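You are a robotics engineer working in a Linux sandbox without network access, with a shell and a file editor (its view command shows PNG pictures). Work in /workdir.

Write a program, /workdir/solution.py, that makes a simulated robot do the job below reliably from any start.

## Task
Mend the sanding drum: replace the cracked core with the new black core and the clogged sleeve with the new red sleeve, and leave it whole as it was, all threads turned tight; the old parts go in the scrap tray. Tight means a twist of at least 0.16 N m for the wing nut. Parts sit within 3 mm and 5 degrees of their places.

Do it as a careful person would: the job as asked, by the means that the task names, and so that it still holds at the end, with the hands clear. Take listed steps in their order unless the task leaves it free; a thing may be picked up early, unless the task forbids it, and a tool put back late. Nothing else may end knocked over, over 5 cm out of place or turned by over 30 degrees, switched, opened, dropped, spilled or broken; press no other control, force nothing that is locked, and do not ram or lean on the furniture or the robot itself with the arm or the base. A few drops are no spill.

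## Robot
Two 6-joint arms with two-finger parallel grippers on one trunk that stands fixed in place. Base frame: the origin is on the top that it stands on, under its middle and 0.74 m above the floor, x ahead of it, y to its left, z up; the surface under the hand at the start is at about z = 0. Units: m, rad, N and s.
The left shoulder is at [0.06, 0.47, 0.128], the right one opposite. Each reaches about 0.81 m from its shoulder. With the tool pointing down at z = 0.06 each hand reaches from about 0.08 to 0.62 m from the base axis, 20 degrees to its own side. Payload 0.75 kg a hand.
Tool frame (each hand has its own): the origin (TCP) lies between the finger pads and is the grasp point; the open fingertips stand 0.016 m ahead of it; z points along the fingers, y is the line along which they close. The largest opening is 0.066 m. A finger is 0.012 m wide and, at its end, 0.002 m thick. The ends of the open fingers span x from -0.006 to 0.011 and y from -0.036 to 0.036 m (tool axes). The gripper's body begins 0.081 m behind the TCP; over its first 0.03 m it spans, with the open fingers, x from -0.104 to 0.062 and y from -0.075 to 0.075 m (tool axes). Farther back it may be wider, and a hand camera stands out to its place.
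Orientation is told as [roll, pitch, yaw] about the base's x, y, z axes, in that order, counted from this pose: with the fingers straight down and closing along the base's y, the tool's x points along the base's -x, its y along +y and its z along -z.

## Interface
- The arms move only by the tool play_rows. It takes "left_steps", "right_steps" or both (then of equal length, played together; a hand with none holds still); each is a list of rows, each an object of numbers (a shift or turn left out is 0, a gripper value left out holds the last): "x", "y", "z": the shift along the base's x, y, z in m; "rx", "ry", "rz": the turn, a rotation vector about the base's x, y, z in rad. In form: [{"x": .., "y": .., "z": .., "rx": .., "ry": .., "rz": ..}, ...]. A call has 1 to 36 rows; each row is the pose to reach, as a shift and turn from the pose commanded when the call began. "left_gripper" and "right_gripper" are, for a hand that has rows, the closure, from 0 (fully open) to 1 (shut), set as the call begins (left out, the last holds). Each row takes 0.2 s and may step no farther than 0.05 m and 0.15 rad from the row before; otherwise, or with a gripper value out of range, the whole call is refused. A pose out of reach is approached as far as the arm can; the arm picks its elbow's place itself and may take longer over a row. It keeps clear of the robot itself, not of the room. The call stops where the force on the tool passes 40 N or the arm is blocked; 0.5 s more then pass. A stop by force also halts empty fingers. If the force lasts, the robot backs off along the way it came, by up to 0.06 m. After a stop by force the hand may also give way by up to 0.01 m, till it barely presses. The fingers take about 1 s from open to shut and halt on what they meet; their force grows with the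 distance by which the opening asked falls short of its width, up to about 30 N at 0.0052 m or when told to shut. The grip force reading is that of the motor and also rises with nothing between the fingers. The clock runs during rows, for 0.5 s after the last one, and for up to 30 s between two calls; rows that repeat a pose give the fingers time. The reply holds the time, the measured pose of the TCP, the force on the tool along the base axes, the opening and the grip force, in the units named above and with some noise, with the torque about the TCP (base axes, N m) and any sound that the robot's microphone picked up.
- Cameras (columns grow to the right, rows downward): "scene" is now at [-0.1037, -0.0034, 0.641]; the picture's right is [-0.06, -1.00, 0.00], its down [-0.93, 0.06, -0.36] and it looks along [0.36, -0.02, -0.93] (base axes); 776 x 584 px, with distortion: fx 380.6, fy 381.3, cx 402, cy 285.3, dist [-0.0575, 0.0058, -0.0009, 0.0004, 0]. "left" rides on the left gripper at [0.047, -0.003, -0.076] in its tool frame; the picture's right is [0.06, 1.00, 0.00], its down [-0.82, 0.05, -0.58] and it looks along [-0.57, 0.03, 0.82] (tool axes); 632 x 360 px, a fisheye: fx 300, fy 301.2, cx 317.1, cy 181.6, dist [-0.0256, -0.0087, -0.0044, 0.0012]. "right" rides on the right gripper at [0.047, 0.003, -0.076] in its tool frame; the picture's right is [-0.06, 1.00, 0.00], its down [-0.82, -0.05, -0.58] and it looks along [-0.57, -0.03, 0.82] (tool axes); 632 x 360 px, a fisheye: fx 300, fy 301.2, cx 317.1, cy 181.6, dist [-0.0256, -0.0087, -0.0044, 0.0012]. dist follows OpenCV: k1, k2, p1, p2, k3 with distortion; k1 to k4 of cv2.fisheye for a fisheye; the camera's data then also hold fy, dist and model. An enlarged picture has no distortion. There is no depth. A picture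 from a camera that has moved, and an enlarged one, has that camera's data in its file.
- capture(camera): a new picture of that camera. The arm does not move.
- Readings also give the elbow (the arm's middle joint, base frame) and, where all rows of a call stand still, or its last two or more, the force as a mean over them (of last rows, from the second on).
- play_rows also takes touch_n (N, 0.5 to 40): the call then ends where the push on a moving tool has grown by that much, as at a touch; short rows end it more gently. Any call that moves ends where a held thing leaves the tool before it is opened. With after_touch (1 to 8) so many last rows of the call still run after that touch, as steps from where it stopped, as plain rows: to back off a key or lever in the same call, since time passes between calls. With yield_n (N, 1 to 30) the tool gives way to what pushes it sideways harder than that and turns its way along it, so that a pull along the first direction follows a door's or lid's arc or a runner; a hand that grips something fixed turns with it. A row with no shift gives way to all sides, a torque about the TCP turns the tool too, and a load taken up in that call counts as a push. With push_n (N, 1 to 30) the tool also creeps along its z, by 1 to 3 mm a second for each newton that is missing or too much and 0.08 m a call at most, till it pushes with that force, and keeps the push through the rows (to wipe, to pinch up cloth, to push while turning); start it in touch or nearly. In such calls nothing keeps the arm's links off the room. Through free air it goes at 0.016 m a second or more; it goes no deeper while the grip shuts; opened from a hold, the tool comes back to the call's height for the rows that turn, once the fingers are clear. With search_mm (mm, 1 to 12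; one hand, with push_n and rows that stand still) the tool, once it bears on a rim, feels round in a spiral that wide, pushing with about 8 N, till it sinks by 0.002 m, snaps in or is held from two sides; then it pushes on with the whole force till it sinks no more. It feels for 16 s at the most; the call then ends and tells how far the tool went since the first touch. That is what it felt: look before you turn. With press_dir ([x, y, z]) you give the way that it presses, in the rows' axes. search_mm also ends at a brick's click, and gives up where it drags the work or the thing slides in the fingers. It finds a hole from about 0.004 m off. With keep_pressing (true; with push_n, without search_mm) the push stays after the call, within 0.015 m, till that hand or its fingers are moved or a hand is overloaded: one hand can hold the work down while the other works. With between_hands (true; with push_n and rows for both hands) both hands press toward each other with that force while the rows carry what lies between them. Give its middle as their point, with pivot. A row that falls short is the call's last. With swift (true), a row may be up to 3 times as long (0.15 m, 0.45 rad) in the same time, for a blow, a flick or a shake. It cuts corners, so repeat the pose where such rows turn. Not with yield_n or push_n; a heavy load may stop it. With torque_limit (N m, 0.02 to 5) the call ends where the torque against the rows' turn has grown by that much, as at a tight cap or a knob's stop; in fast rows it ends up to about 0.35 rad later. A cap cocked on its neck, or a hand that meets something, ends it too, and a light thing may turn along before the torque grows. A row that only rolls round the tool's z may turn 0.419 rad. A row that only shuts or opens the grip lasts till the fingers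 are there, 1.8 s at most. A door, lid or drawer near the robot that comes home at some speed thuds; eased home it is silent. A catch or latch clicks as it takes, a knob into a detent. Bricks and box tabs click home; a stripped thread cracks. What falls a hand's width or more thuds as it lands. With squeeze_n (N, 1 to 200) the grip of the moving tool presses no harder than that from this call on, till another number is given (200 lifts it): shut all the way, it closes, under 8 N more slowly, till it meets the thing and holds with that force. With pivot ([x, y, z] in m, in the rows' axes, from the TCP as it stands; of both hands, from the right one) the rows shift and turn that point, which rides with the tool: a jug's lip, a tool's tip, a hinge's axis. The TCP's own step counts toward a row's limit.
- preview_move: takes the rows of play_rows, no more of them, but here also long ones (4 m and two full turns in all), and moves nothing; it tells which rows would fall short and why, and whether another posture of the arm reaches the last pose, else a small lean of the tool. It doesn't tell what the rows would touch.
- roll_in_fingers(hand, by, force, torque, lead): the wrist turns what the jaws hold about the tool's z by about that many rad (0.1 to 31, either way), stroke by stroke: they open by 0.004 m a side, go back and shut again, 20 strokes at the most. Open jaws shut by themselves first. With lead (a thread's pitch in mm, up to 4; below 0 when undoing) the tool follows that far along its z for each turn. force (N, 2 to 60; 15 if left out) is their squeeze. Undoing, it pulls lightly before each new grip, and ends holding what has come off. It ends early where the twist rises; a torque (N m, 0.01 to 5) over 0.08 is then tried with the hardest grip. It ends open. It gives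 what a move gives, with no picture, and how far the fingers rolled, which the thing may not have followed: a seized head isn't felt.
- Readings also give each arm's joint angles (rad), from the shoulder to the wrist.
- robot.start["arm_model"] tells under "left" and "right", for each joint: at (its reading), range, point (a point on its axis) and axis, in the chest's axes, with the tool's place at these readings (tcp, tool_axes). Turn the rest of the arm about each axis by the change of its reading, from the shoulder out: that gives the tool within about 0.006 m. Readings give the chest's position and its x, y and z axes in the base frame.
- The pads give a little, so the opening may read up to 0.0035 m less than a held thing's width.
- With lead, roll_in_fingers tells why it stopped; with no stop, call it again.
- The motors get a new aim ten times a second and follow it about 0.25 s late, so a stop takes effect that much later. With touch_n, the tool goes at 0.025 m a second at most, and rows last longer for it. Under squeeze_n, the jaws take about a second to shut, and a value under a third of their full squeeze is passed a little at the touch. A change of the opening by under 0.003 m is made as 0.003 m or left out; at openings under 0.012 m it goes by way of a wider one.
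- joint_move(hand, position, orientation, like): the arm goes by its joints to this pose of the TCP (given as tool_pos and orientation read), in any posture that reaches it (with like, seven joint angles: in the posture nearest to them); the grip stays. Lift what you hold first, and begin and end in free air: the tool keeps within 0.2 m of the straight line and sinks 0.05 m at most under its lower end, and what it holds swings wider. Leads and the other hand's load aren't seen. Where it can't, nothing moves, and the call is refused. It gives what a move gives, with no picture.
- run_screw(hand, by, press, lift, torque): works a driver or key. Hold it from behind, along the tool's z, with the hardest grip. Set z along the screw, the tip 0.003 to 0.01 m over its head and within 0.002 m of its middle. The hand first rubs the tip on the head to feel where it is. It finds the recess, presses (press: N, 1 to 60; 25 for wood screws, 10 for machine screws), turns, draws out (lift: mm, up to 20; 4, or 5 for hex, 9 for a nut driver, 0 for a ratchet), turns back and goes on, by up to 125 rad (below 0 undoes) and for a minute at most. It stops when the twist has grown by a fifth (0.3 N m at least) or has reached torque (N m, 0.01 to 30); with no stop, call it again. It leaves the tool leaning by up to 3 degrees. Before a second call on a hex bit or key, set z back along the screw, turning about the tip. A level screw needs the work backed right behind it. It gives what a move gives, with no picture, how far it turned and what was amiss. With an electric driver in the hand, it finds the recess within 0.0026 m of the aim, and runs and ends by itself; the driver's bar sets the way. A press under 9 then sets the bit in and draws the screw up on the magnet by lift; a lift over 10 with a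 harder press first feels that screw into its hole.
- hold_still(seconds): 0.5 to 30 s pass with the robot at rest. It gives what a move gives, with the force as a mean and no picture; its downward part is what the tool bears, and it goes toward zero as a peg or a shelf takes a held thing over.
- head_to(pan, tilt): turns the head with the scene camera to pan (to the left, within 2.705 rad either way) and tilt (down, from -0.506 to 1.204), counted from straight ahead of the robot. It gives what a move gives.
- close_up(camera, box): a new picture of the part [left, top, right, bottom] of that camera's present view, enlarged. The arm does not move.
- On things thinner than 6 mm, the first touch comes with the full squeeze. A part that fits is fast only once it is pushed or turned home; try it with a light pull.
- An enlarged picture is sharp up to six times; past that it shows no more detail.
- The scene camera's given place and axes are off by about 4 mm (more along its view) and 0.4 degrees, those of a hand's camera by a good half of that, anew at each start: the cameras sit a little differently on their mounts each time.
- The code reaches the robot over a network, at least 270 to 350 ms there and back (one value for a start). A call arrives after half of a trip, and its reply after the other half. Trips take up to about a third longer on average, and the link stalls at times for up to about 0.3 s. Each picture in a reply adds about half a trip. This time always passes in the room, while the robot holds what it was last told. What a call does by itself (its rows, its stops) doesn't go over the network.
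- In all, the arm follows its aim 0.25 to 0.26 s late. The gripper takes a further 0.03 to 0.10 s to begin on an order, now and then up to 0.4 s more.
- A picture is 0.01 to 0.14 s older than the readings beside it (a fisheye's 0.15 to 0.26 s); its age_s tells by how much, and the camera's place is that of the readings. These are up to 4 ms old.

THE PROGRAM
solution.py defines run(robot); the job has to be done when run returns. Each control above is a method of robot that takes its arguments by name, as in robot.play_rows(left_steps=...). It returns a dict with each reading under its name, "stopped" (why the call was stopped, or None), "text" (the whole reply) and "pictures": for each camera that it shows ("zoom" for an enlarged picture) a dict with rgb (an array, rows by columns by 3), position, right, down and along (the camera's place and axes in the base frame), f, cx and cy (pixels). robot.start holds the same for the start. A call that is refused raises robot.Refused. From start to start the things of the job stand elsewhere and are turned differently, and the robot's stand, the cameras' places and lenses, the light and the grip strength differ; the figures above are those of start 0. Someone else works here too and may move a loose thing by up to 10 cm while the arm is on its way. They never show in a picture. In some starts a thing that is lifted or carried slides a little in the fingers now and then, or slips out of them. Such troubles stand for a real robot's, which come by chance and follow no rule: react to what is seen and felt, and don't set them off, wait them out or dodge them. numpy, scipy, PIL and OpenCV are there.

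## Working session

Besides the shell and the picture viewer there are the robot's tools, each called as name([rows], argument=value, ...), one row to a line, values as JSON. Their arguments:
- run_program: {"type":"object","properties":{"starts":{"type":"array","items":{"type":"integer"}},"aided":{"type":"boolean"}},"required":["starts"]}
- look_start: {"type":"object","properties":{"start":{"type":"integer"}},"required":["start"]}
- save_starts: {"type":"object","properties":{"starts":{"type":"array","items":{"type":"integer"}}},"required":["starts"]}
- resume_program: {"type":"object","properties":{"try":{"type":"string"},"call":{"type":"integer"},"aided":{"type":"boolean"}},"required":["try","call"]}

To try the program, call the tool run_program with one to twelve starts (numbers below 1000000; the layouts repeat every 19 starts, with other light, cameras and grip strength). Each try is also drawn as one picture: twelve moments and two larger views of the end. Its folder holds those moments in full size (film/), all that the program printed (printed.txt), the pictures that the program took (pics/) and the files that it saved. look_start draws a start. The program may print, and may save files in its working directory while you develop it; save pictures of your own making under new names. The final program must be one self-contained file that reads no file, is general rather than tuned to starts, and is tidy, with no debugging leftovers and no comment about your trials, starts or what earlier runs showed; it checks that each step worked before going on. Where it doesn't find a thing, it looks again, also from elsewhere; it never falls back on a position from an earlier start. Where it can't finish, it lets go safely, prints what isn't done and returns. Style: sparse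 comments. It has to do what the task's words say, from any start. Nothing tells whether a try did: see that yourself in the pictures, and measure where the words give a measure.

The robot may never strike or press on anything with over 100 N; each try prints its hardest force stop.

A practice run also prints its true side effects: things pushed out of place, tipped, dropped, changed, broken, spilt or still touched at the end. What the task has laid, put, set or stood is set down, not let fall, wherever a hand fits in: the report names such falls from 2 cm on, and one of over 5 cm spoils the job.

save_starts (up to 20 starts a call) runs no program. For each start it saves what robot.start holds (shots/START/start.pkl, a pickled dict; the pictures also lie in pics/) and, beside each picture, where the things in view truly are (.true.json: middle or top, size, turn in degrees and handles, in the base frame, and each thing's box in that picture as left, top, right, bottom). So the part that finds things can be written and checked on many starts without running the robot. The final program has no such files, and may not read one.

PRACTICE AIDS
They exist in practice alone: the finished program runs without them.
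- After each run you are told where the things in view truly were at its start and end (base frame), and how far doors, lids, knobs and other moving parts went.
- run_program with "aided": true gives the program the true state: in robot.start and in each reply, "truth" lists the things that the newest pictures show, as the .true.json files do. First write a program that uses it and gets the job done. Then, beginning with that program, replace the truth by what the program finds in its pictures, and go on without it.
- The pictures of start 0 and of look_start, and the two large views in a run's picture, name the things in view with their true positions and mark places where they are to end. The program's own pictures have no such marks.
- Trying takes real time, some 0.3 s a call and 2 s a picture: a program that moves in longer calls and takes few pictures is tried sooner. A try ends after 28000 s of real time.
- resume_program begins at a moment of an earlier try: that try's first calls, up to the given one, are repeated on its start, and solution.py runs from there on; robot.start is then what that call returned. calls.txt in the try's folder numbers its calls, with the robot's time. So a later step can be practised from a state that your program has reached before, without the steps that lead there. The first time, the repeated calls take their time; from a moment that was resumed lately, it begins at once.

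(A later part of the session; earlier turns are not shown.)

```bash
cd /workdir/dev; cat p2.py; cat fin.sh; cat t52.py
```

```text
COOL, DARK, RED, YELLOW, ANY, STEEL, HIDES = range(7)


def rings(*profile):
    """Points of a turned body, from pairs of radius and height in mm."""
    a = np.linspace(0, 2 * np.pi, 72, endpoint=False)
    return np.vstack([np.c_[r * np.cos(a), r * np.sin(a), np.full(72, z)] for r, z in profile]) / 1000


def slab(length, width, corner, *profile):
    """Points of a rounded rectangle, from pairs of inset and height in mm."""
    points = rings(*[(corner - inset, z) for inset, z in profile])
    return points + np.sign(points) * [length / 2 - corner, width / 2 - corner, 0] / 1000


def wing(side):
    edge = (10.6, 3.2), (18.8, 6.3), (23.8, 18), (23.9, 19.6), (22.8, 21.7), (20.5, 23.6), (19, 23.8), (17.3, 23), (9, 14)
    return np.array([[x, side * r, z] for r, z in edge for x in (-2.5, 2.5)]) / 1000


def fingers(width):
    corners = np.array([[8.4, .25, 16.8], [-1.7, .25, 16.8], [8.4, 1.7, 16.8], [-1.7, 1.7, 16.8],
                        [24, .25, -63.2], [-15.4, .25, -63.2], [24, 37.6, -63.2], [-15.4, 37.6, -63.2]]) / 1000
    return [((corners + [0, width / 2, 0]) * [1, side, 1], DARK, 2 + side) for side in (-1, 1)]


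# A shape is a list of convex pieces, from the top down: points, look of the edge, group for the coarse search.
CORE = rings((21, 0), (23, 2), (23, 48), (21, 50))
SLEEVE = rings((25.5, 0), (26, .5), (26, 49), (25.5, 49.5))
SHAPES = {
    'wing nut': [(rings((5.25, 14.2)), ANY, 1), (wing(1), ANY, 1), (wing(-1), ANY, 1), (rings((9, 14.2)), ANY, 1),
                 (rings((11.25, 0), (9, 14.2)), ANY, 1), (rings((11.25, 0)), ANY, 1), (rings((5.25, 0)), ANY, 1)],
    'washer': [(rings((6.5, 12)), ANY, 0), (rings((24.25, 12)), ANY, 1), (rings((25.5, 10.75)), STEEL, 1),
               (rings((24.25, 0), (25.5, 1.25), (25.5, 10.75), (24.25, 12)), HIDES, 0)],
    'clogged sleeve': [(rings((24.2, 49.5)), ANY, 1), (SLEEVE, ANY, 1), (rings((24.2, 0)), ANY, 1)],
    'red sleeve': [(rings((24.2, 49.5)), ANY, 0), (SLEEVE, RED, 1), (rings((24.2, 0)), ANY, 0)],
    'cracked core': [(CORE, ANY, 1)],
    'black core': [(CORE, DARK, 1)],
    'tray': [(slab(170, 130, 12, (3, 0), (0, 35)), YELLOW, 1)]}
SEATS = {'wing nut': .136, 'washer': .124, 'clogged sleeve': .074, 'red sleeve': .074, 'cracked core': .074,
         'black core': .074}
TIP = .154
SPINDLE_END = [(rings((4, 154.5)), ANY, 1), (rings((4, 154.5), (5, 153.5)), ANY, 0)]
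CELL = .0025
GRID = np.moveaxis(np.mgrid[-.15:.6:CELL, -.55:.55:CELL], 0, -1)
MIDDLE = (abs(GRID - [.17, 0]) < [.23, .38]).all(-1)

# Size, height and colour of the patch that a thing makes on the bench.
PATCHES = {
    'stand': ((.08, .12), .008, lambda light, red, yellow: (red + yellow < -.13) & (light > -.9) & (light < .05)),
    'tray': ((.17, .13), .018, lambda light, red, yellow: (yellow > .28) & (red < .25)),
    'black core': ((.046, .046), .025, lambda light, red, yellow: (light < -1) & (red < .2)),
    'red sleeve': ((.052, .052), .025, lambda light, red, yellow: red > .3)}

# How a part may come to rest: lean of its axis, and roll about it.
LYING, HANGING = [(0, 0), (np.pi / 2, 0), (.5, 0)], [(.8, 0)]
RESTS = {'wing nut': [(0, 0), (1.745, .24), (1.745, -.24), (np.pi, 0), (1.1, 0), (.6, 0), (.6, np.pi / 2)],
         'washer': [(0, 0), (.3, 0)],
         'clogged sleeve': LYING, 'red sleeve': LYING, 'cracked core': LYING, 'black core': LYING}


def body(name, T):
    return apply(T, np.vstack([piece[0] for piece in SHAPES[name]]))


def foot(name, T):
    """The point under a part's middle, level with its lowest point."""
    points = body(name, T)
    return np.r_[points[:, :2].mean(0), points[:, 2].min()]


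def resting(name, tip, roll):
    R = turn([0, tip, 0]) @ turn([0, 0, roll])
    return pose(-foot(name, pose([0, 0, 0], R)), R)


def slant(T):
    return np.arccos(np.clip(T[2, 2], -1, 1))


def is_bench(light, red, yellow):
    return (light > -.75) & (red + yellow > -.11) & (red + yellow < .28)


def top_of(stack):
    return max([.074] + [SEATS[name] + body(name, np.eye(4))[:, 2].max() for name in stack])


def stand_shape(stack):
    """The stand with these parts on it, lowest first."""
    top = 1000 * top_of(stack)
    spindle = [(rings((4, 154.5)), ANY, 0), (rings((4, 154.5), (5, 153.5), (5, top)), HIDES, 0)]
    pieces = [] if 'wing nut' in stack else spindle
    shown = [name for name in stack if name != 'wing nut'][-1:]
    for name in reversed(stack):
        pieces += [(points + [0, 0, SEATS[name]], cue if name in shown else HIDES, 2 * group)
                   for points, cue, group in SHAPES[name] if points[:, 2].any()]
    return pieces + [(rings((26, 62), (26.5, 62.7), (26.5, 73.3), (26, 74)), COOL, 0 if stack else 2),
                     (slab(54, 54, 4, (0, 8), (0, 48)), HIDES, 0),
                     (slab(80, 120, 1.5, (.7, 0), (0, 1), (0, 7), (.7, 8)), COOL, 1)]


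def patches(size, mask, other, seen):
    """Places where the mask fills a patch of this size with little else around it, best first."""
    yaws = np.arange(0, np.pi, np.pi / 18) if size[0] != size[1] else [0.]
    half = int((norm(size) / 2 + .03) / CELL)
    cells = np.moveaxis(np.mgrid[-half:half + 1, -half:half + 1], 0, -1) * CELL
    scores = []
    for yaw in yaws:
        out = (abs(cells @ turn([0, 0, yaw])[:2, :2]) - np.array(size) / 2).max(-1)
        inner, band = out < 0, (out > .012) & (out < .028)
        hits, area, clutter, around = [cv2.filter2D((m & seen).astype(np.float32), -1, k / k.sum(), borderType=0)
                                       for m, k in ((mask, inner), (seen, inner), (other, band), (seen, band))]
        scores.append(hits / (area + .1) * (1 - 1.6 * clutter / (around + .05)))
    score, which = np.max(scores, 0), np.argmax(scores, 0)
    for _ in range(8):
        at = np.unravel_index(score.argmax(), score.shape)
        if score[at] > .08:
            yield upright(*GRID[at], 0, yaws[which[at]])
        score[norm(GRID - GRID[at], axis=2) < max(.05, min(size))] = 0


def sample(image, spots):
    flat = spots.astype(np.float32).reshape(len(spots), -1, 2)
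    return cv2.remap(image, flat, None, cv2.INTER_LINEAR, borderMode=cv2.BORDER_REPLICATE).reshape(*spots.shape[:-1], -1)


class Shot:
    """A picture, and the fitting of shapes to its edges."""

    def __init__(self, picture, correction=np.eye(4)):
        axes = Rotation.from_matrix(np.array([picture[k] for k in ('right', 'down', 'along')]).T).as_matrix()
        self.T = correction @ pose(picture['position'], axes)
        self.K = np.array([[picture['f'], 0, picture['cx']], [0, picture.get('fy', picture['f']), picture['cy']], [0, 0, 1]])
        rgb = cv2.undistort(picture['rgb'], self.K, np.array(picture.get('dist', np.zeros(5)), float))
        self.image = cv2.GaussianBlur(rgb.astype(np.float32), (0, 0), .7)
        r, g, b = np.log(cv2.GaussianBlur(self.image, (0, 0), .8) + 12).transpose(2, 0, 1)
        light = (r + g + b) / 3
        self.cues = np.stack([4 * (b - r), -1.5 * light, 3 * (r - g), 3 * (g - b), 5 * light, 4 * (b - r)])
        self.covers = []

    def project(self, points):
        local = (points - self.T[:3, 3]) @ self.T[:3, :3]
        return local[..., :2] / np.maximum(local[..., 2:], 1e-3) * self.K.diagonal()[:2] + self.K[:2, 2]

    def hull(self, points):
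        points = points[cv2.convexHull(self.project(points).astype(np.float32), returnPoints=False)[:, 0]]
        points = np.vstack([points, points[:1]])
        spots = self.project(points)
        return points, spots, unit(np.diff(spots, axis=0))[:, ::-1] * [1, -1]

    def cover(self, shape, T):
        self.covers += [self.hull(apply(T, piece[0])) for piece in shape]

    def shows(self, spots, covers, margin=3):
        seen = ((spots > 5) & (spots < np.array(self.image.shape[1::-1]) - 6)).all(-1)
        for _, corners, normals in covers:
            seen &= (spots @ normals.T - (corners[:-1] * normals).sum(1)).max(-1) > margin
        return seen

    def outline(self, shape, T):
        """Points on the visible edges, with their outward normals in the picture, cues and groups."""
        covers, found = list(self.covers), []
        above = unit(apply(inv(T), self.T[:3, 3]))[2]
        for points, cue, group in shape if above > .3 else shape[::-1]:
            if not np.ptp(points[:, 2]) and (above if points[0, 2] else -above) < .15:
                continue
            corners, spots, normals = hull = self.hull(apply(T, points))
            run = np.r_[0, np.cumsum(norm(np.diff(spots, axis=0), axis=1))]
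            at = np.linspace(0, run[-1], int(np.clip(run[-1] / 5, 40, 300)), endpoint=False)
            points = np.c_[[np.interp(at, run, c) for c in corners.T]].T
            keep = self.shows(self.project(points), covers) & (cue != HIDES)
            side = np.searchsorted(run, at[keep], 'right') - 1
            found.append((points[keep], normals[side], np.full(len(side), cue), np.full(len(side), group)))
            covers.append(hull)
        return [np.concatenate(column) for column in zip(*found)]

    def read_cues(self, spots, cues, blur=0):
        values = np.zeros(spots.shape[:-1])
        for cue in set(cues):
            image = cv2.GaussianBlur(self.cues[cue], (0, 0), blur) if blur else self.cues[cue]
            values[cues == cue] = sample(image, spots[cues == cue])[..., 0]
        return values

    def best_shift(self, spots, normals, cues, reach, steps=25):
        """The shift in the picture that lays these edges best, and its score."""
        step = max(1.5, reach / steps)
        line = np.arange(-reach, reach + step / 2, step) if reach else np.zeros(1)
        shifts = np.stack(np.meshgrid(line, line), -1).reshape(-1, 2)
        few = slice(None, None, 1 + len(spots) // 120)
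        spots, across, cues = spots[few, None] + shifts, (step + 1) * normals[few, None], cues[few]
        along = across[..., ::-1] * [1, -1]
        a, b, c, d = self.read_cues(np.stack([spots - across, spots + across, spots - along, spots + along], 1),
                                    cues, step / 2).transpose(1, 0, 2)
        score = (np.where(cues[:, None] == ANY, abs(a - b), a - b) - abs(c - d)).clip(-.2, .6).mean(0)
        return shifts[score.argmax()], score.max()

    def edges(self, spots, normals, cues, span):
        """How far along its normal each edge lies, and whether one was found."""
        t = np.arange(-span - 4, span + 4.1, .5)
        line = spots[:, None] + t[:, None] * normals[:, None]
        along = normals[:, None, ::-1] * [1.5, -1.5]
        colour = sum(sample(self.image, line + k * along) for k in (-1, 0, 1)) / 3
        slope = norm(colour[:, 2:] - colour[:, :-2], axis=2)[:, 6:-6]
        cue = self.read_cues(line, cues)
        fits = np.where(cues[:, None] >= ANY, 1, (cue[:, :-16] + cue[:, 3:-13] - cue[:, 13:-3] - cue[:, 16:]).clip(0, 2) / 2)
        t, peak = t[8:-8], (slope[:, 1:-1] >= slope[:, :-2]) & (slope[:, 1:-1] >= slope[:, 2:])
        score = np.sqrt(slope[:, 1:-1]) * fits * peak * np.exp(-(t / span) ** 2)
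        i, k = np.arange(len(spots)), score.argmax(1)
        a, b, c = slope[i, k], slope[i, k + 1], slope[i, k + 2]
        return t[k] + .25 * (a - c) / np.minimum(a - 2 * b + c, -1e-6), peak[i, k] & (fits[i, k] > .15) & (b > 3)

    def fit(self, shape, guess, spread, reach=0, start=None):
        """The pose of a shape near the guess, and the share of its edges that the picture bears out."""
        T, prior = guess if start is None else start, np.diag(1 / np.array(spread) ** 2)
        coarse = [(reach, 6), (max(10, reach / 3), 6), (max(6, reach / 12), 5)] if reach else [(0, 8)]
        for stage, (reach, span) in enumerate(coarse + [(0, 5), (0, 3), (0, 2), (0, 2)]):
            points, normals, cues, groups = self.outline(shape, T)
            if (groups > 0).sum() < 12:
                return guess, 0.
            spots, shifts = self.project(points), np.zeros((len(points), 2))
            for group in set(groups) - {0} if reach else ():
                mine = groups == group if stage else groups > 0
                shifts[mine] = self.best_shift(spots[mine], normals[mine], cues[mine], reach)[0]
            offset, found = self.edges(spots + shifts, normals, cues, span)
            found &= (groups > 0) | (not reach)
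            axes = turn([0, 0, heading(guess)]).T
            motions = [*axes, *[np.cross(axis, points - T[:3, 3]) for axis in axes]]
            J = np.array([((self.project(points + 1e-5 * m) - spots) * normals).sum(1) for m in motions]).T / 1e-5
            back = (gap(T, guess).reshape(2, 3) @ axes.T).ravel()
            miss, offset = offset, offset + (shifts * normals).sum(1)
            for scale in np.geomspace(span, max(.6, span / 4), 5):
                weight = found / (1 + (miss / scale) ** 2) ** 2 / (2 * max(1, span / 3)) ** 2
                x = np.linalg.solve((J.T * weight) @ J + prior, (J.T * weight) @ offset + prior @ back)
                miss = offset - J @ x
            T = moved(T, (x.reshape(2, 3) @ axes).ravel())
        good = found & (abs(miss) < 1.5)
        return T, min(good[groups == group].mean() for group in set(groups) - {0})

    def match(self, shape, guess, spread, reach=0):
        """Fits again from nearer and farther, since an edge close by can mislead one fit."""
        T, share = self.fit(shape, guess, spread, reach)
        for depth, side in (.045, .0005), (-.045, -.0005), (.025, .001), (0, -.0015), (0, .0015), (-.025, 0):
            if .3 < share < .9:
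                start = pose(depth * (T[:3, 3] - self.T[:3, 3]) + side * self.T[:3, 1]) @ T
                T, share = max((T, share), self.fit(shape, guess, spread, start=start), key=lambda f: f[1])
        return T, share

    def pixels(self, length, point):
        return length * self.K[0, 0] / norm(point - self.T[:3, 3])

    def box_round(self, spot):
        half = np.clip(self.pixels(.08, spot), 45, 130)
        middle = np.clip(self.project(spot + [0, 0, .012]), half, np.array(self.image.shape[1::-1]) - half)
        return [int(v) for v in (*(middle - half), *(middle + half))]

    def likeliest(self, shape, guesses, spread, reach, count):
        """The best fit among the guesses whose edges promise most."""
        def promise(T):
            points, normals, cues, groups = self.outline(shape, T)
            main = groups > 0
            if main.sum() <= 25:
                return -1
            return self.best_shift(self.project(points[main]), normals[main], cues[main], reach, 14)[1]

        fits = [self.fit(shape, T, spread, reach) for T in sorted(guesses, key=promise)[-count:]]
        return self.match(shape, max(fits, key=lambda f: f[1])[0], spread)

    def recognise(self, name, spot):
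        """The pose of a loose part near this spot, however it lies."""
        guesses = []
        for tip, roll in RESTS[name] + (HANGING if spot[2] > .1 else []):
            yaws = np.arange(0, 2 * np.pi, np.pi / 12) if tip or name == 'wing nut' else [0]
            guesses += [upright(*spot, yaw) @ resting(name, tip, roll) for yaw in yaws]
        T, share = self.likeliest(SHAPES[name], guesses, [.012, .012, .012, .1, .1, .1], self.pixels(.024, spot), 10)
        inside = np.linspace(body(name, T), body(name, T).mean(0), 4)
        return T, share * min(1, self.shows(self.project(inside), self.covers).mean() / .6)

    def chart(self, height):
        """The level at this height seen from above: light, red and yellow against the bench's, and what is in view."""
        spots = self.project(np.dstack([GRID, np.full(GRID.shape[:2], height)]))
        seen = self.shows(spots, self.covers)
        r, g, b = np.log(sample(self.image, spots) + 12).transpose(2, 0, 1)
        tints = np.array([(r + g + b) / 3, r - g, g - b])
        bench = next((part for part in (seen & MIDDLE, seen) if part.sum() > 500), MIDDLE)
        return tints - np.median(tints[:, bench], 1)[:, None, None], seen

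    def find(self, name, shape):
        size, height, colour = PATCHES[name]
        tints, seen = self.chart(height)
        for guess in patches(size, colour(*tints), ~is_bench(*tints), seen):
            T, share = self.fit(shape, guess, [.01, .01, 1e-4, 1e-4, 1e-4, .1], .012 * self.K[0, 0] / self.T[2, 3])
            if share > (.5 if name == 'tray' else .7):
                return T
        return None

cd /workdir/dev; cat p1.py p2.py p3.py p4.py p5.py p6.py | python3 -c "
import re,sys; open('/workdir/solution.py','w').write(re.sub(r'\n{4,}','\n\n\n',sys.stdin.read()))"; python3 -c "import ast;ast.parse(open('/workdir/solution.py').read())"; md5sum /workdir/solution.py; wc -l /workdir/solution.py
from tv import *
from multiprocessing import Pool
AL={'stand':'guide wheel','tray':'scrap tray'}
def true(start):
    out={}
    for p in glob.glob(f'/workdir/shots/{start%19}/pics/*.true.json'):
        d=json.load(open(p)); d=d if isinstance(d,list) else d.get('things',d.get('truth'))
        for o in d:
            c=o.get('centre') or o.get('top')
            if c: out[o['name']]=np.array(c[:2])
    return out
def spoil(pic,kind,rng):
    im=pic['rgb'].astype(np.float32)
    gain={'real':[1,1,1],'cool':[.8,1,1.17],'warm':[1.15,1,.8],'green':[.88,1.05,.88],'pink':[1.1,.92,1.1],'dark':[.55]*3,'bright':[1.3]*3,'soft':[1]*3}[kind]
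    im=im*gain
    if kind=='soft': im=cv2.GaussianBlur(im,(0,0),1.2)+rng.normal(0,5,im.shape)
    return dict(pic,rgb=im.clip(0,255).astype(np.uint8))
def one(a):
    start,path,kind=a; sh=Shot(spoil(load(path),kind,np.random.default_rng(start))); b=Bench([]); t=true(start); bad=[]
    for name in PATCHES:
        T=sh.find(name,b.shape(name))
        if T is None: bad.append('no '+name); continue
        sh.cover(b.shape(name),T)
        if AL.get(name,name) in t and norm(T[:2,3]-t[AL.get(name,name)])>.02: bad.append('WRONG '+name)
    return start,kind,bad
def firsts():
    P={}
    for d in sorted(glob.glob('/workdir/runs/0[45]*')):
        f=[p for p in sorted(glob.glob(d+'/pics/00[1-9]_scene.png'))]
        if f: P[int(d.split('start')[1])]=f[0]
    return P
if __name__=='__main__':
    P=firsts(); jobs=[(s,p,'real') for s,p in P.items()]
    jobs+=[(s,p,k) for k in ('cool','warm','green','pink','dark','bright','soft') for s,p in P.items() if 153<=s<=171 and s!=166 or s==147]
    with Pool(2) as pool: R=pool.map(one,jobs,4)
    for k in dict.fromkeys(r[1] for r in R): print(k,sum(r[1]==k for r in R),[(r[0],r[2]) for r in R if r[1]==k and r[2]])
```

View /workdir/shots/2003/pics/000_scene.png

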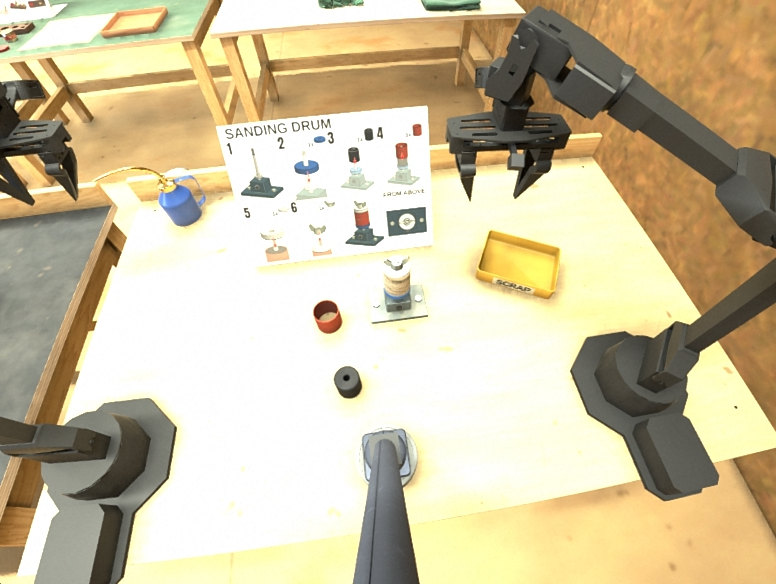

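```bash
cd /workdir/dev; cat tv.py; cat p5.py
```

```text
import json, pickle, glob, sys, time
exec(open('/workdir/dev/p1.py').read()); exec(open('/workdir/dev/p2.py').read()); exec(open('/workdir/dev/p3.py').read()); exec(open('/workdir/dev/p4.py').read()); exec(open('/workdir/dev/p5.py').read())
ROOMY, TIGHT = MARGINS[0], MARGINS[2]
from mont import mont
from truth import things
np.set_printoptions(precision=4, suppress=True, linewidth=200)
def load(path):
    d = json.load(open(path.replace('.png', '.json'))); d['rgb'] = cv2.imread(path)[:, :, ::-1].copy(); return d
def draw(shot, items, k=1, box=None, thick=14):
    im = cv2.resize(shot.image[:, :, ::-1].clip(0, 255).astype(np.uint8), None, fx=k, fy=k, interpolation=cv2.INTER_CUBIC)
    for shape, T in items:
        P, N, cue, grp = shot.outline(shape, T)
        if not len(P): continue
        U = shot.project(P); t, ok = shot.edges(U, N, cue, 2)
        for u, a, o in zip(U, t, ok):
            cv2.circle(im, tuple(np.round(((u + .5) * k - .5) * 16).astype(int)), thick, (0, 255, 0) if o and abs(a) < 1.5 else (0, 0, 255), -1, cv2.LINE_AA, 4)
    if box: im = im[box[1] * k:box[3] * k, box[0] * k:box[2] * k]
    return im
def readpose(r, side): return pose(r[side + '_tool_pos'], Rotation.from_euler('xyz', r[side + '_orientation']).as_matrix() @ DOWN)
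def defish(pic, f=700):
    K = np.array([[pic['f'], 0, pic['cx']], [0, pic['fy'], pic['cy']], [0, 0, 1.]]); K2 = np.array([[f, 0, 450], [0, f, 350], [0, 0, 1.]])
    m = cv2.fisheye.initUndistortRectifyMap(K, np.array(pic['dist']), np.eye(3), K2, (900, 700), cv2.CV_32FC1)
    return dict(rgb=cv2.remap(pic['rgb'], *m, cv2.INTER_CUBIC), f=f, cx=450, cy=350, **{k: pic[k] for k in ('position', 'right', 'down', 'along')})
def fmt(T): return '%s r%s' % ((T[:3, 3] * 1000).round(1), np.degrees(turn_vector(T[:3, :3])).round(1))

class Bench:
    """What is where, and how the hands can get at it."""

    def __init__(self, hands):
        self.hands = hands
        self.stack = list(OLD_STACK)
        self.nut = upright(0, 0, SEATS['wing nut'])
        self.places = {}
        self.clutter = np.zeros((0, 3))
        self.failed_grips = []
        self.laid = set(SPARES)

    def shape(self, name):
        return stand_shape(self.stack) if name == 'stand' else SHAPES[name]

    def seated(self, name):
        return self.nut if name == 'wing nut' else pose([0, 0, SEATS[name]])

    def over(self, name, spot, margin=0.):
        size = np.array(PATCHES[name][0])
        return (abs(apply(inv(self.places[name]), spot)[:2]) < size / 2 - margin).all()

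    def perched(self, spot):
        return spot[2] > .05 and self.over('stand', spot)

    def grounded(self, name, T, shot):
        """The pose moved along the line of sight on to whatever lies under it."""
        spot, ray = foot(name, T), T[:3, 3] - shot.T[:3, 3]
        floor = .008 if self.over('stand', spot, .006) else .004 if self.over('tray', spot) else 0
        return tidied(name, T if self.perched(spot) else pose(ray * (floor - spot[2]) / ray[2]) @ T)

    def move_tray(self, T):
        before = self.places.get('tray', T)
        after = upright(*T[:2, 3], 0, heading(before) + wrap(heading(T) - heading(before), np.pi))
        for name, place in self.places.items():
            if name in GRIPS and self.over('tray', foot(name, place)):
                self.places[name] = after @ inv(before) @ place
        self.places['tray'] = after

    def cover_tall(self, shot, name, spot):
        """Masks the tall things that stand between the camera and this spot."""
        eye = shot.T[:3, 3]
        for other, T in self.places.items():
            pieces = [apply(T, piece[0]) for piece in self.shape(other) if other != name]
            shot.covers += [shot.hull(p) for p in pieces
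                            if p[:, 2].max() > spot[2] + .04 and norm(p.mean(0) - eye) < norm(spot - eye)]

    def note_clutter(self, shot):
        tints, seen = shot.chart(0.)
        strange = (seen & ~is_bench(*tints) & (tints[0] > -.9)).astype(np.uint8)
        strange = cv2.morphologyEx(strange, cv2.MORPH_OPEN, np.ones((5, 5)))
        strange = cv2.morphologyEx(strange, cv2.MORPH_CLOSE, np.ones((9, 9)))
        heights = np.minimum(1.6 * CELL * strange.cumsum(0) + .02, .3)
        rim = (strange > cv2.erode(strange, np.ones((3, 3)))) | (strange > 0) & (np.indices(strange.shape) % 6 == 0).all(0)
        feet = [FOOT + [*hand.chain.points[0, :2], 0] for hand in self.hands]
        self.clutter = np.vstack([np.c_[GRID[rim], heights[rim]], POST, *feet])

    def obstacles(self, near, *skip):
        points = np.vstack([self.clutter] + [cloud(self.shape(n), T) for n, T in self.places.items() if n not in skip])
        return np.vstack([points[norm(points[:, :2] - near[:2], axis=1) < .35], [0, 0, -1]])

    def nearest_first(self, spot):
        return sorted(self.hands, key=lambda hand: norm(spot - hand.chain.points[0]))

    def clear_view(self, but=None):
        for hand in self.hands:
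            if hand is not but:
                hand.rest()

    def hopeless(self, grip):
        return sum(norm(gap(grip, T) / np.repeat([.02, .18], 3)) < 1 for T in self.failed_grips) > 1

    def best_yaw(self, hand, spot, tilt, poses, skip, yaws, margin=MARGINS[0], width=OPEN):
        """The roomiest heading in which the hand reaches all poses; the first of them is the grip."""
        azimuth, points = hand.azimuth(spot), self.obstacles(spot, *skip)
        twists = np.arange(-2.25, 2.3, .25) if yaws is None else wrap(np.array(yaws) - azimuth)
        options = []
        for twist in twists[abs(twists) < 2.75]:
            grip, *others = poses(azimuth + twist)
            room = min(clearance(grip, points, width), *(clearance(T, points) for T in others))
            if room > margin:
                options.append(((.002 + .01 * abs(tilt)) * abs(twist) - min(room, .02), azimuth + twist))
        for _, yaw in sorted(options):
            if all(map(hand.reaches, poses(yaw))) and not self.hopeless(poses(yaw)[0]):
                self.clear_view(but=hand)
                if hand.admits(poses(yaw)[0], .015 if margin > 0 else 0):
                    return yaw
        return None

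    def stand_view(self, hand, yaw, tilt, distance=.22):
        stand = self.places['stand'] if hand.stand is None else hand.stand
        return viewing(stand[:3, 3] + [0, 0, .07], yaw, tilt, distance)

    def yaw_at_stand(self, hand, name, tilt, mounting, yaws=None):
        def poses(yaw):
            grip = gripping(name, lifted(self.places['stand'], SEATS[name]), yaw, tilt)
            return [grip, aside(aloft(grip), tilt) if mounting else aloft(grip), self.stand_view(hand, yaw, tilt)]
        return self.best_yaw(hand, self.places['stand'][:3, 3], tilt, poses, ['stand', name], yaws)

    def yaw_on_bench(self, hand, name, tilt, grip, yaws, margin=MARGINS[0], width=OPEN):
        def poses(yaw):
            T = grip(yaw, tilt)
            return [T, aloft(T), backed(T, .18)]
        spot = grip(0, 0)[:3, 3]
        skip = [name, 'stand'] if self.perched(spot) else [name]
        return self.best_yaw(hand, spot, tilt, poses, skip, yaws, margin, width)

    def parking_spots(self, hand, name, lying):
        stand = self.places['stand'][:3, 3]
        home = self.places['tray'][:3, 3] if name in SCRAP else stand
        spots = np.dstack([GRID, 0 * GRID[..., 0]])[::8, ::8].reshape(-1, 3)
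        spots = spots[(norm(spots - stand, axis=1) < .28) & (spots[:, 0] > .08)]
        room = cKDTree(self.obstacles(stand, name)[:, :2]).query(spots[:, :2])[0]
        merit = np.minimum(room, .11) - .1 * norm(spots - stand, axis=1)
        for user in {hand, self.nearest_first(home)[0]}:
            merit -= .4 * norm((spots - user.chain.points[0])[:, :2], axis=1).clip(.45)
        chosen = []
        for i in np.argsort(-merit):
            if room[i] > .045 and not self.over('tray', spots[i]) and all(norm(spots[i] - spot) > .035 for spot in chosen):
                chosen.append(spots[i])
        return chosen[:24 if lying else 12]

    def tray_spots(self, hand, name):
        spots = apply(self.places['tray'], [[x, y, .004] for x in (-.036, .036) for y in (0, -.02, .02)])
        order = np.tile([0, 1, 1], 2) - norm(spots - hand.chain.points[0], axis=1)
        others = [foot(n, T) for n, T in self.places.items() if n in GRIPS and n != name]
        return [spot for spot in spots[np.argsort(order)] if all(norm(spot - p) > .06 for p in others)]

    def can_stand_up(self, name, spot, axis):
        """Whether there will be room to stand up a part that is laid at this spot with its axis this way."""
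        T = upright(*spot, np.arctan2(axis[1], axis[0])) @ resting(name, RESTS[name][1][0], 0)
        points = self.obstacles(spot, name)
        for (yaws, tilt, end), hand in product(self.ways(name, T, 'bench'), self.hands):
            grip = gripping(name, T, yaws[0], tilt)
            if abs(tilt - end) > 1 and abs(hand.twist(grip)) < 2.5 and all(
                    clearance(P, points) > .008 and hand.reaches(P) for P in (grip, aloft(grip), backed(grip, .18))):
                return True
        return False

    def plan_drop(self, hand, name, held, target, tilt):
        """The spot and the heading for putting a held part down, if this hand can."""
        if target == 'stand':
            yaw = self.yaw_at_stand(hand, name, tilt, True)
            return None if yaw is None else (self.places['stand'][:3, 3], yaw)
        lying = slant(tool([0, 0, 0], 0, tilt) @ held) > .8
        for spot in self.tray_spots(hand, name) if target == 'tray' else self.parking_spots(hand, name, lying):
            put, yaws = partial(putting, name, held, spot), None
            if lying and name not in SCRAP:
                yaws = [yaw for yaw in hand.azimuth(spot) + np.arange(-2, 2.1, .5)
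                        if self.can_stand_up(name, spot, (put(yaw, tilt) @ held)[:3, 2])]
            yaw = self.yaw_on_bench(hand, name, tilt, put, yaws)
            if yaw is not None:
                return spot, yaw
        return None

    def ways(self, name, T, target):
        """Headings and tilts for taking a part and for putting it down, those that stand it up first."""
        both = heading(T) + np.array([0, np.pi])
        options = []
        if slant(T) < .1:
            options = [(i, both if keyed(name, T) else None, tilt, tilt) for i, tilt in enumerate(TILTS)]
        for yaw, tilt in product(both, TILTS if slant(T) >= .1 and target != 'stand' else ()):
            tip = np.arctan2(T[:2, 2] @ [np.cos(yaw), np.sin(yaw)], T[2, 2])
            for rest in (0, np.sign(tip) * RESTS[name][1][0], tip) if target == 'bench' else (tip,):
                end = np.clip(tilt + tip - rest, -.75, .88)
                miss = abs(tilt + tip - rest - end)
                if miss < .42:
                    options.append((abs(rest) + miss + .2 * abs(tilt) + .1 * abs(end), [yaw], tilt, end))
        options = [option[1:] for option in sorted(options, key=lambda option: option[0])]
        if target == 'bench' and keyed(name, T) and name not in self.stack:
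            angles = np.linspace(.8, 2.34, 9) if name == 'wing nut' else [1.57]
            options += [(np.add.outer(both, angles).ravel(), tilt, tilt) for tilt in TILTS]
        return options

    def plan(self, name, target, margin):
        """Hand, heading and tilt for taking a part, and the tilt for putting it down."""
        T = self.places['stand'] @ self.seated(name) if name in self.stack else self.places[name]
        for (yaws, tilt, end), hand in product(self.ways(name, T, target), self.nearest_first(T[:3, 3])):
            if name in self.stack:
                yaw = self.yaw_at_stand(hand, name, tilt, False, yaws)
            else:
                width = OPEN if yaws is None else opening(name, T, yaws[0])
                yaw = self.yaw_on_bench(hand, name, tilt, partial(gripping, name, T), yaws, margin, width)
            if yaw is not None and self.plan_drop(hand, name, inv(gripping(name, T, yaw, tilt)) @ T, target, end):
                return hand, yaw, tilt, end
        return None

    def moves(self, name, target):
        """The move that is wanted, then those that may open the way for it; scrap can change hands on the spindle."""
        def near(T, distance):
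            return [other for other, place in self.places.items()
                    if other in GRIPS and other != name and norm(gap(T, place)[:2]) < distance]
        moves = [(name, target)]
        if target == 'tray':
            moves += [(other, 'tray' if other in SCRAP else 'bench') for other in near(self.places['tray'], .03)]
            if self.stack == OLD_STACK[:OLD_STACK.index(name)]:
                moves.append((name, 'stand'))
        return moves + [(other, 'bench') for other in [name] + near(self.places.get(name, self.places['stand']), .09)]

    def vantage(self, spot, distance):
        """Brings a hand to where its camera has a free view of the spot; returns that hand."""
        points = self.obstacles(spot)
        tall = cKDTree(points[(points[:, 2] > spot[2] + .06) | (points[:, 2] < 0)])
        for twist, tilt, hand in product((0, 1, -1, 2, -2), (0, .35, .62), self.nearest_first(spot)):
            view = viewing(spot, hand.azimuth(spot) + twist, tilt, distance)
            sight = np.linspace(apply(view, EYE), spot, 20)
            if tall.query(sight)[0].min() > .02 and hand.reaches(view) and clearance(view, points) > .015:
                self.clear_view(but=hand)
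                hand.travel(view)
                return hand
        return None


class Job(Bench):
    def __init__(self, robot):
        super().__init__([Hand(robot, 'left'), Hand(robot, 'right')])
        self.robot = robot
        self.scene_error = np.eye(4)
        self.first_sight = None

    def scene(self, box=None):
        if box is None:
            return Shot(self.robot.capture(camera='scene')['pictures']['scene'], self.scene_error)
        return Shot(self.robot.close_up(camera='scene', box=box)['pictures']['zoom'], self.scene_error)

    def overviews(self, near, box=WIDE):
        """Pictures of the bench from the head and then from the hands, each with the means of looking at a spot in it."""
        self.clear_view()
        for pan, tilt in (0., 1.1), (.6 if near[1] > 0 else -.6, 1.2):
            self.robot.head_to(pan=pan, tilt=tilt)
            shot = self.scene()
            yield shot, lambda spot: self.scene(shot.box_round(spot))
        middle = self.places.get('stand', pose([.2, 0, 0]))[:3, 3]
        for spot in middle + LOOKOUTS:
            hand = self.vantage(spot, .33)
            if hand:
                yield hand.look(box), lambda spot: hand.look()

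    def survey(self):
        for shot, _ in self.overviews(np.zeros(3)):
            first = self.first_sight = self.first_sight or shot
            for name in [name for name in PATCHES if name not in self.places]:
                T = shot.find(name, self.shape(name))
                if T is not None:
                    self.places[name] = T
< truncated lines 271-357 >
...tand_shape(stack), guess, np.repeat(spread, 3), reach)
        if doubtful:
            T, other = shot.match(stand_shape(stack + [doubtful]), guess, np.repeat(spread, 3), reach)
            if doubtful == 'wing nut' or other > np.clip(share + .08, .66, .85):
                stack.append(doubtful)
                stand, share = (T, other) if other > share else (stand, share)
        if share < .45:
            raise Mishap('the stand was not recognised')
        if 'wing nut' in stack:
            guesses = [stand @ upright(0, 0, z, a) for z in (SEATS['wing nut'], NUT_FREE) for a in np.arange(0, np.pi, .13)]
            nut, share = shot.likeliest(SHAPES['wing nut'], guesses, [.0005, .0005, .003, .01, .01, .1], 0, 4)
            if share > .55:
                self.nut = upright(0, 0, (inv(stand) @ nut)[2, 3], heading(nut) - heading(stand))
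            elif doubtful:
                stack.pop()
            else:
                raise Mishap('the wing nut was not recognised')
        self.stack = stack
        hand.learn(stand, self.places['stand'])

    def overhead(self):
        """The hand, heading and tilt for working straight over the spindle."""
        spot = self.places['stand'][:3, 3]
        for tilt, hand in product((0, .1, .2), self.nearest_first(spot)):
            if hand.reaches(tool(spot + [0, 0, TRAVEL], hand.azimuth(spot), tilt)):
                return hand, hand.azimuth(spot), tilt
        raise Trouble('the spindle is out of reach')

    def on_spindle(self, name):
        self.see_stand(*self.overhead(), doubtful=name)
        return name in self.stack

    def calibrate(self):
        spot = self.places['stand'][:3, 3]
        for hand in self.hands:
            if not hand.sight_fingers():
                self.clear_view(but=hand)
                hand.travel(tool([.25, .6 * hand.chain.points[0, 1], .3], 0))
                if not hand.sight_fingers():
                    raise Mishap('the fingertips were not recognised')
            for twist, distance in (0, .27), (-1.2, .22), (1.2, .22), (0, .22):
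                views = [(hand.azimuth(spot) + twist * (.4 if tilt else 1), tilt, distance) for tilt in TILTS]
                view = next((v for v in views if hand.reaches(aloft(self.stand_view(hand, *v)))), None)
                if view:
                    with suppress(Mishap):
                        self.see_stand(hand, *view)
            if len(hand.views) < 2:
                raise Mishap('the stand was not recognised')
        error = upright(*np.mean([hand.stand[:2, 3] for hand in self.hands], 0) - spot[:2])
        self.scene_error, self.first_sight.T = error @ self.scene_error, error @ self.first_sight.T
        self.places = {name: error @ T for name, T in self.places.items()}
        self.clutter = apply(error, self.clutter)

    def half_turns_up(self):
        return 2 * (self.nut[2, 3] - SEATS['wing nut']) / PITCH

    def strokes(self, sense, paces, **options):
        """Pushes the wings round by half turns, the fingers between them; returns whether they resisted."""
        hand, azimuth, tilt = self.overhead()
        twist = wrap(heading(hand.stand @ self.nut) + np.pi / 2 - azimuth + sense * .35, np.pi) - sense * .35
        goal = tool(hand.stand[:3, 3] + [0, 0, .151], azimuth, tilt) @ upright(0, 0, -PAD[2], -twist)
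        hand.enclose(goal)
        for i, pace in enumerate(paces):
            if i:
                hand.swing(goal[:3, 3], -sense * SWING, grip=0)
                hand.keep_at(goal[:3, 3])
            if hand.swing(goal[:3, 3], sense * SWING, pace, grip=FORK, **options):
                return True
        return False

    def loosen(self):
        hand = self.overhead()[0]
        for _ in range(4):
            if not self.on_spindle('wing nut') or self.nut[2, 3] > NUT_FREE - .002:
                return
            self.strokes(1, [.41] * int(16 - self.half_turns_up()))
            hand.grip(0)
            hand.rise()
        raise Trouble('the wing nut does not come loose')

    def tighten(self):
        hand = self.overhead()[0]
        if not self.on_spindle('wing nut'):
            self.attempt(self.carry, 'wing nut', 'stand')
            raise Mishap('the wing nut had come off')
        quick = int(np.clip(self.half_turns_up() - 2, 0, 11))
        if not self.strokes(-1, [.3] * quick + [.04] * 7, torque_limit=.15):
            self.free_hands()
            if self.on_spindle('wing nut') and self.nut[2, 3] > NUT_FREE - .002:
                self.attempt(self.carry, 'wing nut', 'bench')
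            raise Mishap('the wing nut did not come to bear')
        for _ in range(30):
            hand.roll(-.02)
            if hand.reading('torque')[2] > .35:
                break
        else:
            raise Mishap('the wing nut is not tight')
        hand.roll(.3)
        hand.grip(0)
        hand.rise()
        if not self.on_spindle('wing nut') or self.half_turns_up() > 3:
            raise Mishap('the wing nut is not down')

    def see_part(self, hand, name, least=.55):
        """Looks at a loose part; returns how far it is from where it was taken to be."""
        before, shot = self.places.pop(name), hand.look()
        self.cover_tall(shot, name, foot(name, before))
        tip = .01 if slant(before) < .1 else .08
        T, share = shot.match(SHAPES[name], before, [.015, .015, .002, tip, tip, .15], 100)
        if share < .8:
            other, better = shot.recognise(name, foot(name, before))
            if better > max(share + .1, .72):
                T, share = self.grounded(name, other, shot), better
        if share < least:
            raise Mishap(f'the {name} is not where it was')
        self.places[name] = tidied(name, T)
        return cKDTree(body(name, before)).query(body(name, T))[0].max()

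    def aim(self, hand, name, yaw, tilt):
        """Looks at a part until it is sure where it is; returns its pose and the grip for it."""
        def grip(T):
            return gripping(name, T, yaw + keyed(name, T) * wrap(heading(T) - heading(planned), np.pi), tilt)

        planned = self.places['stand'] @ self.seated(name) if name in self.stack else self.places[name]
        if name in self.stack:
            self.see_stand(hand, yaw, tilt)
            return hand.stand @ self.seated(name), grip(hand.stand @ self.seated(name))
        self.clear_view(but=hand)
        for distance in .18, .145, .145, .145:
            hand.travel(backed(grip(self.places[name]), distance))
            change = self.see_part(hand, name)
            if change > .015 or abs(slant(self.places[name]) - slant(planned)) > .1:
                break
            if distance < .15 and change < .004:
                return self.places[name], grip(self.places[name])
        raise Mishap(f'the {name} has moved')

    def pick(self, hand, name, yaw, tilt):
        T, grip = self.aim(hand, name, yaw, tilt)
        self.failed_grips.append(grip)
        hand.enclose(grip, opening(name, T, heading(grip)))
        self.stack = [other for other in self.stack if other != name]
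        self.places.pop(name, None)
        self.laid.discard(name)
        width, _, _, squeeze = GRIPS[name]
        hand.span = hand.grip(1, squeeze_n=squeeze)
        square = slant(T) < .1 and not crosswise(name, T, heading(grip))
        if abs(hand.span - width) > .004 and (square or hand.span < .008):
            raise Mishap(f'the fingers missed the {name}')
        self.failed_grips.pop()
        hand.load, hand.held = name, inv(hand.where()) @ (upright(*T[:3, 3], heading(grip)) if square else T)
        hand.go(aloft(grip), step=.008)

    @staticmethod
    def see_held(hand, shot):
        """Finds how the part now sits in the fingers; returns whether it is still held well."""
        squash = [1.025, .97, 1] if hand.load == 'black core' and hand.reading('grip_width') < .044 else 1
        shape = [(points * squash, *rest) for points, *rest in SHAPES[hand.load]]
        before, reach = hand.where() @ hand.held, shot.pixels(.009, hand.where()[:3, 3])
        now, least = before, .55
        for slide in 0, .015, .03:
            T, share = shot.match(shape, lifted(before, -slide), [.004, .002, .006, .01, .15, .05], reach)
            if share > least:
                now, least = T, share + .1
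            if share > .85:
                break
        hand.held = inv(hand.where()) @ now
        shot.cover(shape, now)
        return now is not before and before[2, 3] - now[2, 3] < .009

    def tray_in_place(self, shot):
        before = self.places['tray']
        T, share = shot.fit(SHAPES['tray'], before, [.015, .015, .002, .005, .005, .1], 60)
        if share < .4:
            self.find_tray()
        else:
            self.move_tray(T)
        return share >= .4 and norm(gap(before, T)[:2]) < .006

    def set_down(self, hand, target, tilt):
        name = hand.load
        for _ in range(5):
            drop = self.plan_drop(hand, name, hand.held, target, tilt)
            if drop is None:
                break
            spot, yaw = drop
            self.clear_view(but=hand)
            hand.travel(lifted(putting(name, hand.held, spot, yaw, tilt), .06))
            shot, tray = hand.look(WIDE), self.places['tray']
            self.see_held(hand, shot)
            if target == 'tray' and not self.tray_in_place(shot):
                continue
            goal = putting(name, hand.held, spot + gap(tray, self.places['tray'])[:3], yaw, tilt)
            hand.go(lifted(goal, .05))
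            hand.lower(lifted(goal, -.002))
            if gap(goal, hand.where())[2] < .012:
                T = goal @ hand.held
                self.places[name] = upright(*foot(name, T), heading(T)) if slant(T) < .5 else tidied(name, T)
                hand.release()
                self.laid.add(name)
                hand.go(lifted(goal, .05), step=.008)
                hand.grip(0)
                hand.travel(backed(goal, .18))
                self.see_part(hand, name)
                return
            self.clutter = np.vstack([self.clutter, foot(name, hand.where() @ hand.held)])
            hand.rise()
        raise Mishap(f'there is no room for the {name}')

    def see_spindle(self, hand, shot):
        stand, share = shot.fit(stand_shape(self.stack), hand.stand, np.repeat([.002, .003], 3))
        if share > .45:
            hand.keep_stand(stand)
        if 'sleeve' not in hand.load:
            reach = shot.pixels(.0035, apply(hand.stand, [0, 0, TIP]))
            stand, share = shot.fit(SPINDLE_END, hand.stand, [.002, .002, .0005, 1e-5, 1e-5, 1e-5], reach)
            if share > .8:
                hand.keep_stand(stand)

    def thread_on(self, hand, tilt):
        name = hand.load
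        yaw = self.yaw_at_stand(hand, name, tilt, True)
        if yaw is None:
            raise Mishap('the way to the spindle is not free')
        entry = SEATS['washer'] if 'sleeve' in name else TIP
        seat = NUT_FREE if name == 'wing nut' else SEATS[name]

        def at(height):
            return upright(*hand.stand[:2, 3], hand.stand[2, 3] + height, yaw) @ inv(hand.held)

        def height():
            return (hand.where() @ hand.held)[2, 3] - hand.stand[2, 3]

        for _ in range(3):
            hand.travel(aside(at(TIP + .02), tilt))
            shot = hand.look()
            if not self.see_held(hand, shot):
                raise Mishap(f'the {name} has shifted in the fingers')
            self.see_spindle(hand, shot)
            hand.go(at(TIP + .014), at(entry + .014), step=.008)
            hand.settle(at(entry + .006), .0007)
            hand.go(at(max(entry - .011, seat - .004)), step=.003, learn=False)
            if height() < entry - .005:
                hand.lower(at(seat - .004))
                if height() < seat + .004:
                    hand.release()
                    hand.rise()
                    return self.see_stand(hand, yaw, tilt, doubtful=name)
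            hand.go(at(TIP + .02), step=.008)
        raise Mishap(f'the {name} does not go on')

    def transfer(self, name, target, margin):
        """Takes a part there in one go, if a hand can."""
        plan = self.plan(name, target, margin)
        if plan:
            hand, yaw, tilt, end = plan
            self.pick(hand, name, yaw, tilt)
            if target == 'stand':
                self.thread_on(hand, end)
            else:
                self.set_down(hand, target, end)
        return bool(plan)

    def arrived(self, name, target):
        if target == 'stand' or name in self.stack:
            return target == 'stand' and name in self.stack
        spot = foot(name, self.places[name])
        if target == 'tray':
            return name in self.laid and self.over('tray', spot, .015)
        return not self.perched(spot) and not self.over('tray', spot)

    def carry(self, name, target):
        for _ in range(8):
            if name not in self.stack and name not in self.places:
                self.search(name)
            if self.arrived(name, target):
                return
            if not any(self.transfer(*move, margin) for margin in MARGINS for move in self.moves(name, target)):
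                raise Trouble(f'no hand can get at the {name}')
        raise Trouble(f'the {name} could not be brought to its place')

    def check_scrap(self):
        self.find_tray()
        for name in SCRAP:
            if name in self.places:
                spot = foot(name, self.places.pop(name))
                self.spotted(name, self.scene(self.scene().box_round(spot)), spot)
            self.carry(name, 'tray')

    def free_hands(self):
        for hand in self.hands:
            if hand.load:
                hand.rise()
                self.set_down(hand, 'bench', lean(hand.where()))
            elif hand.reading('grip_width') < .06:
                hand.release()
            hand.rise()

    def attempt(self, step, *details):
        for _ in range(8):
            try:
                self.free_hands()
                return step(*details)
            except (Mishap, self.robot.Refused) as mishap:
                print(f'Trying again: {mishap}.')
        raise Trouble('it failed again and again')

    def steps(self):
        moves = [(f'take off the {name}', self.carry, name, 'bench') for name in ('wing nut', 'washer')]
        moves += [(f'scrap the {name}', self.carry, name, 'tray') for name in SCRAP]
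        moves += [(f'put on the {name}', self.carry, name, 'stand') for name in (*SPARES, 'washer', 'wing nut')]
        return [('find the things', self.survey), ('measure the stand', self.calibrate), ('undo the wing nut', self.loosen),
                *moves, ('tighten the wing nut', self.tighten), ('check the scrap tray', self.check_scrap),
                ('clear the hands', self.clear_view)]

    def withdraw(self):
        for step in self.free_hands, self.free_hands, self.clear_view:
            with suppress(Mishap, Trouble, self.robot.Refused):
                step()
```

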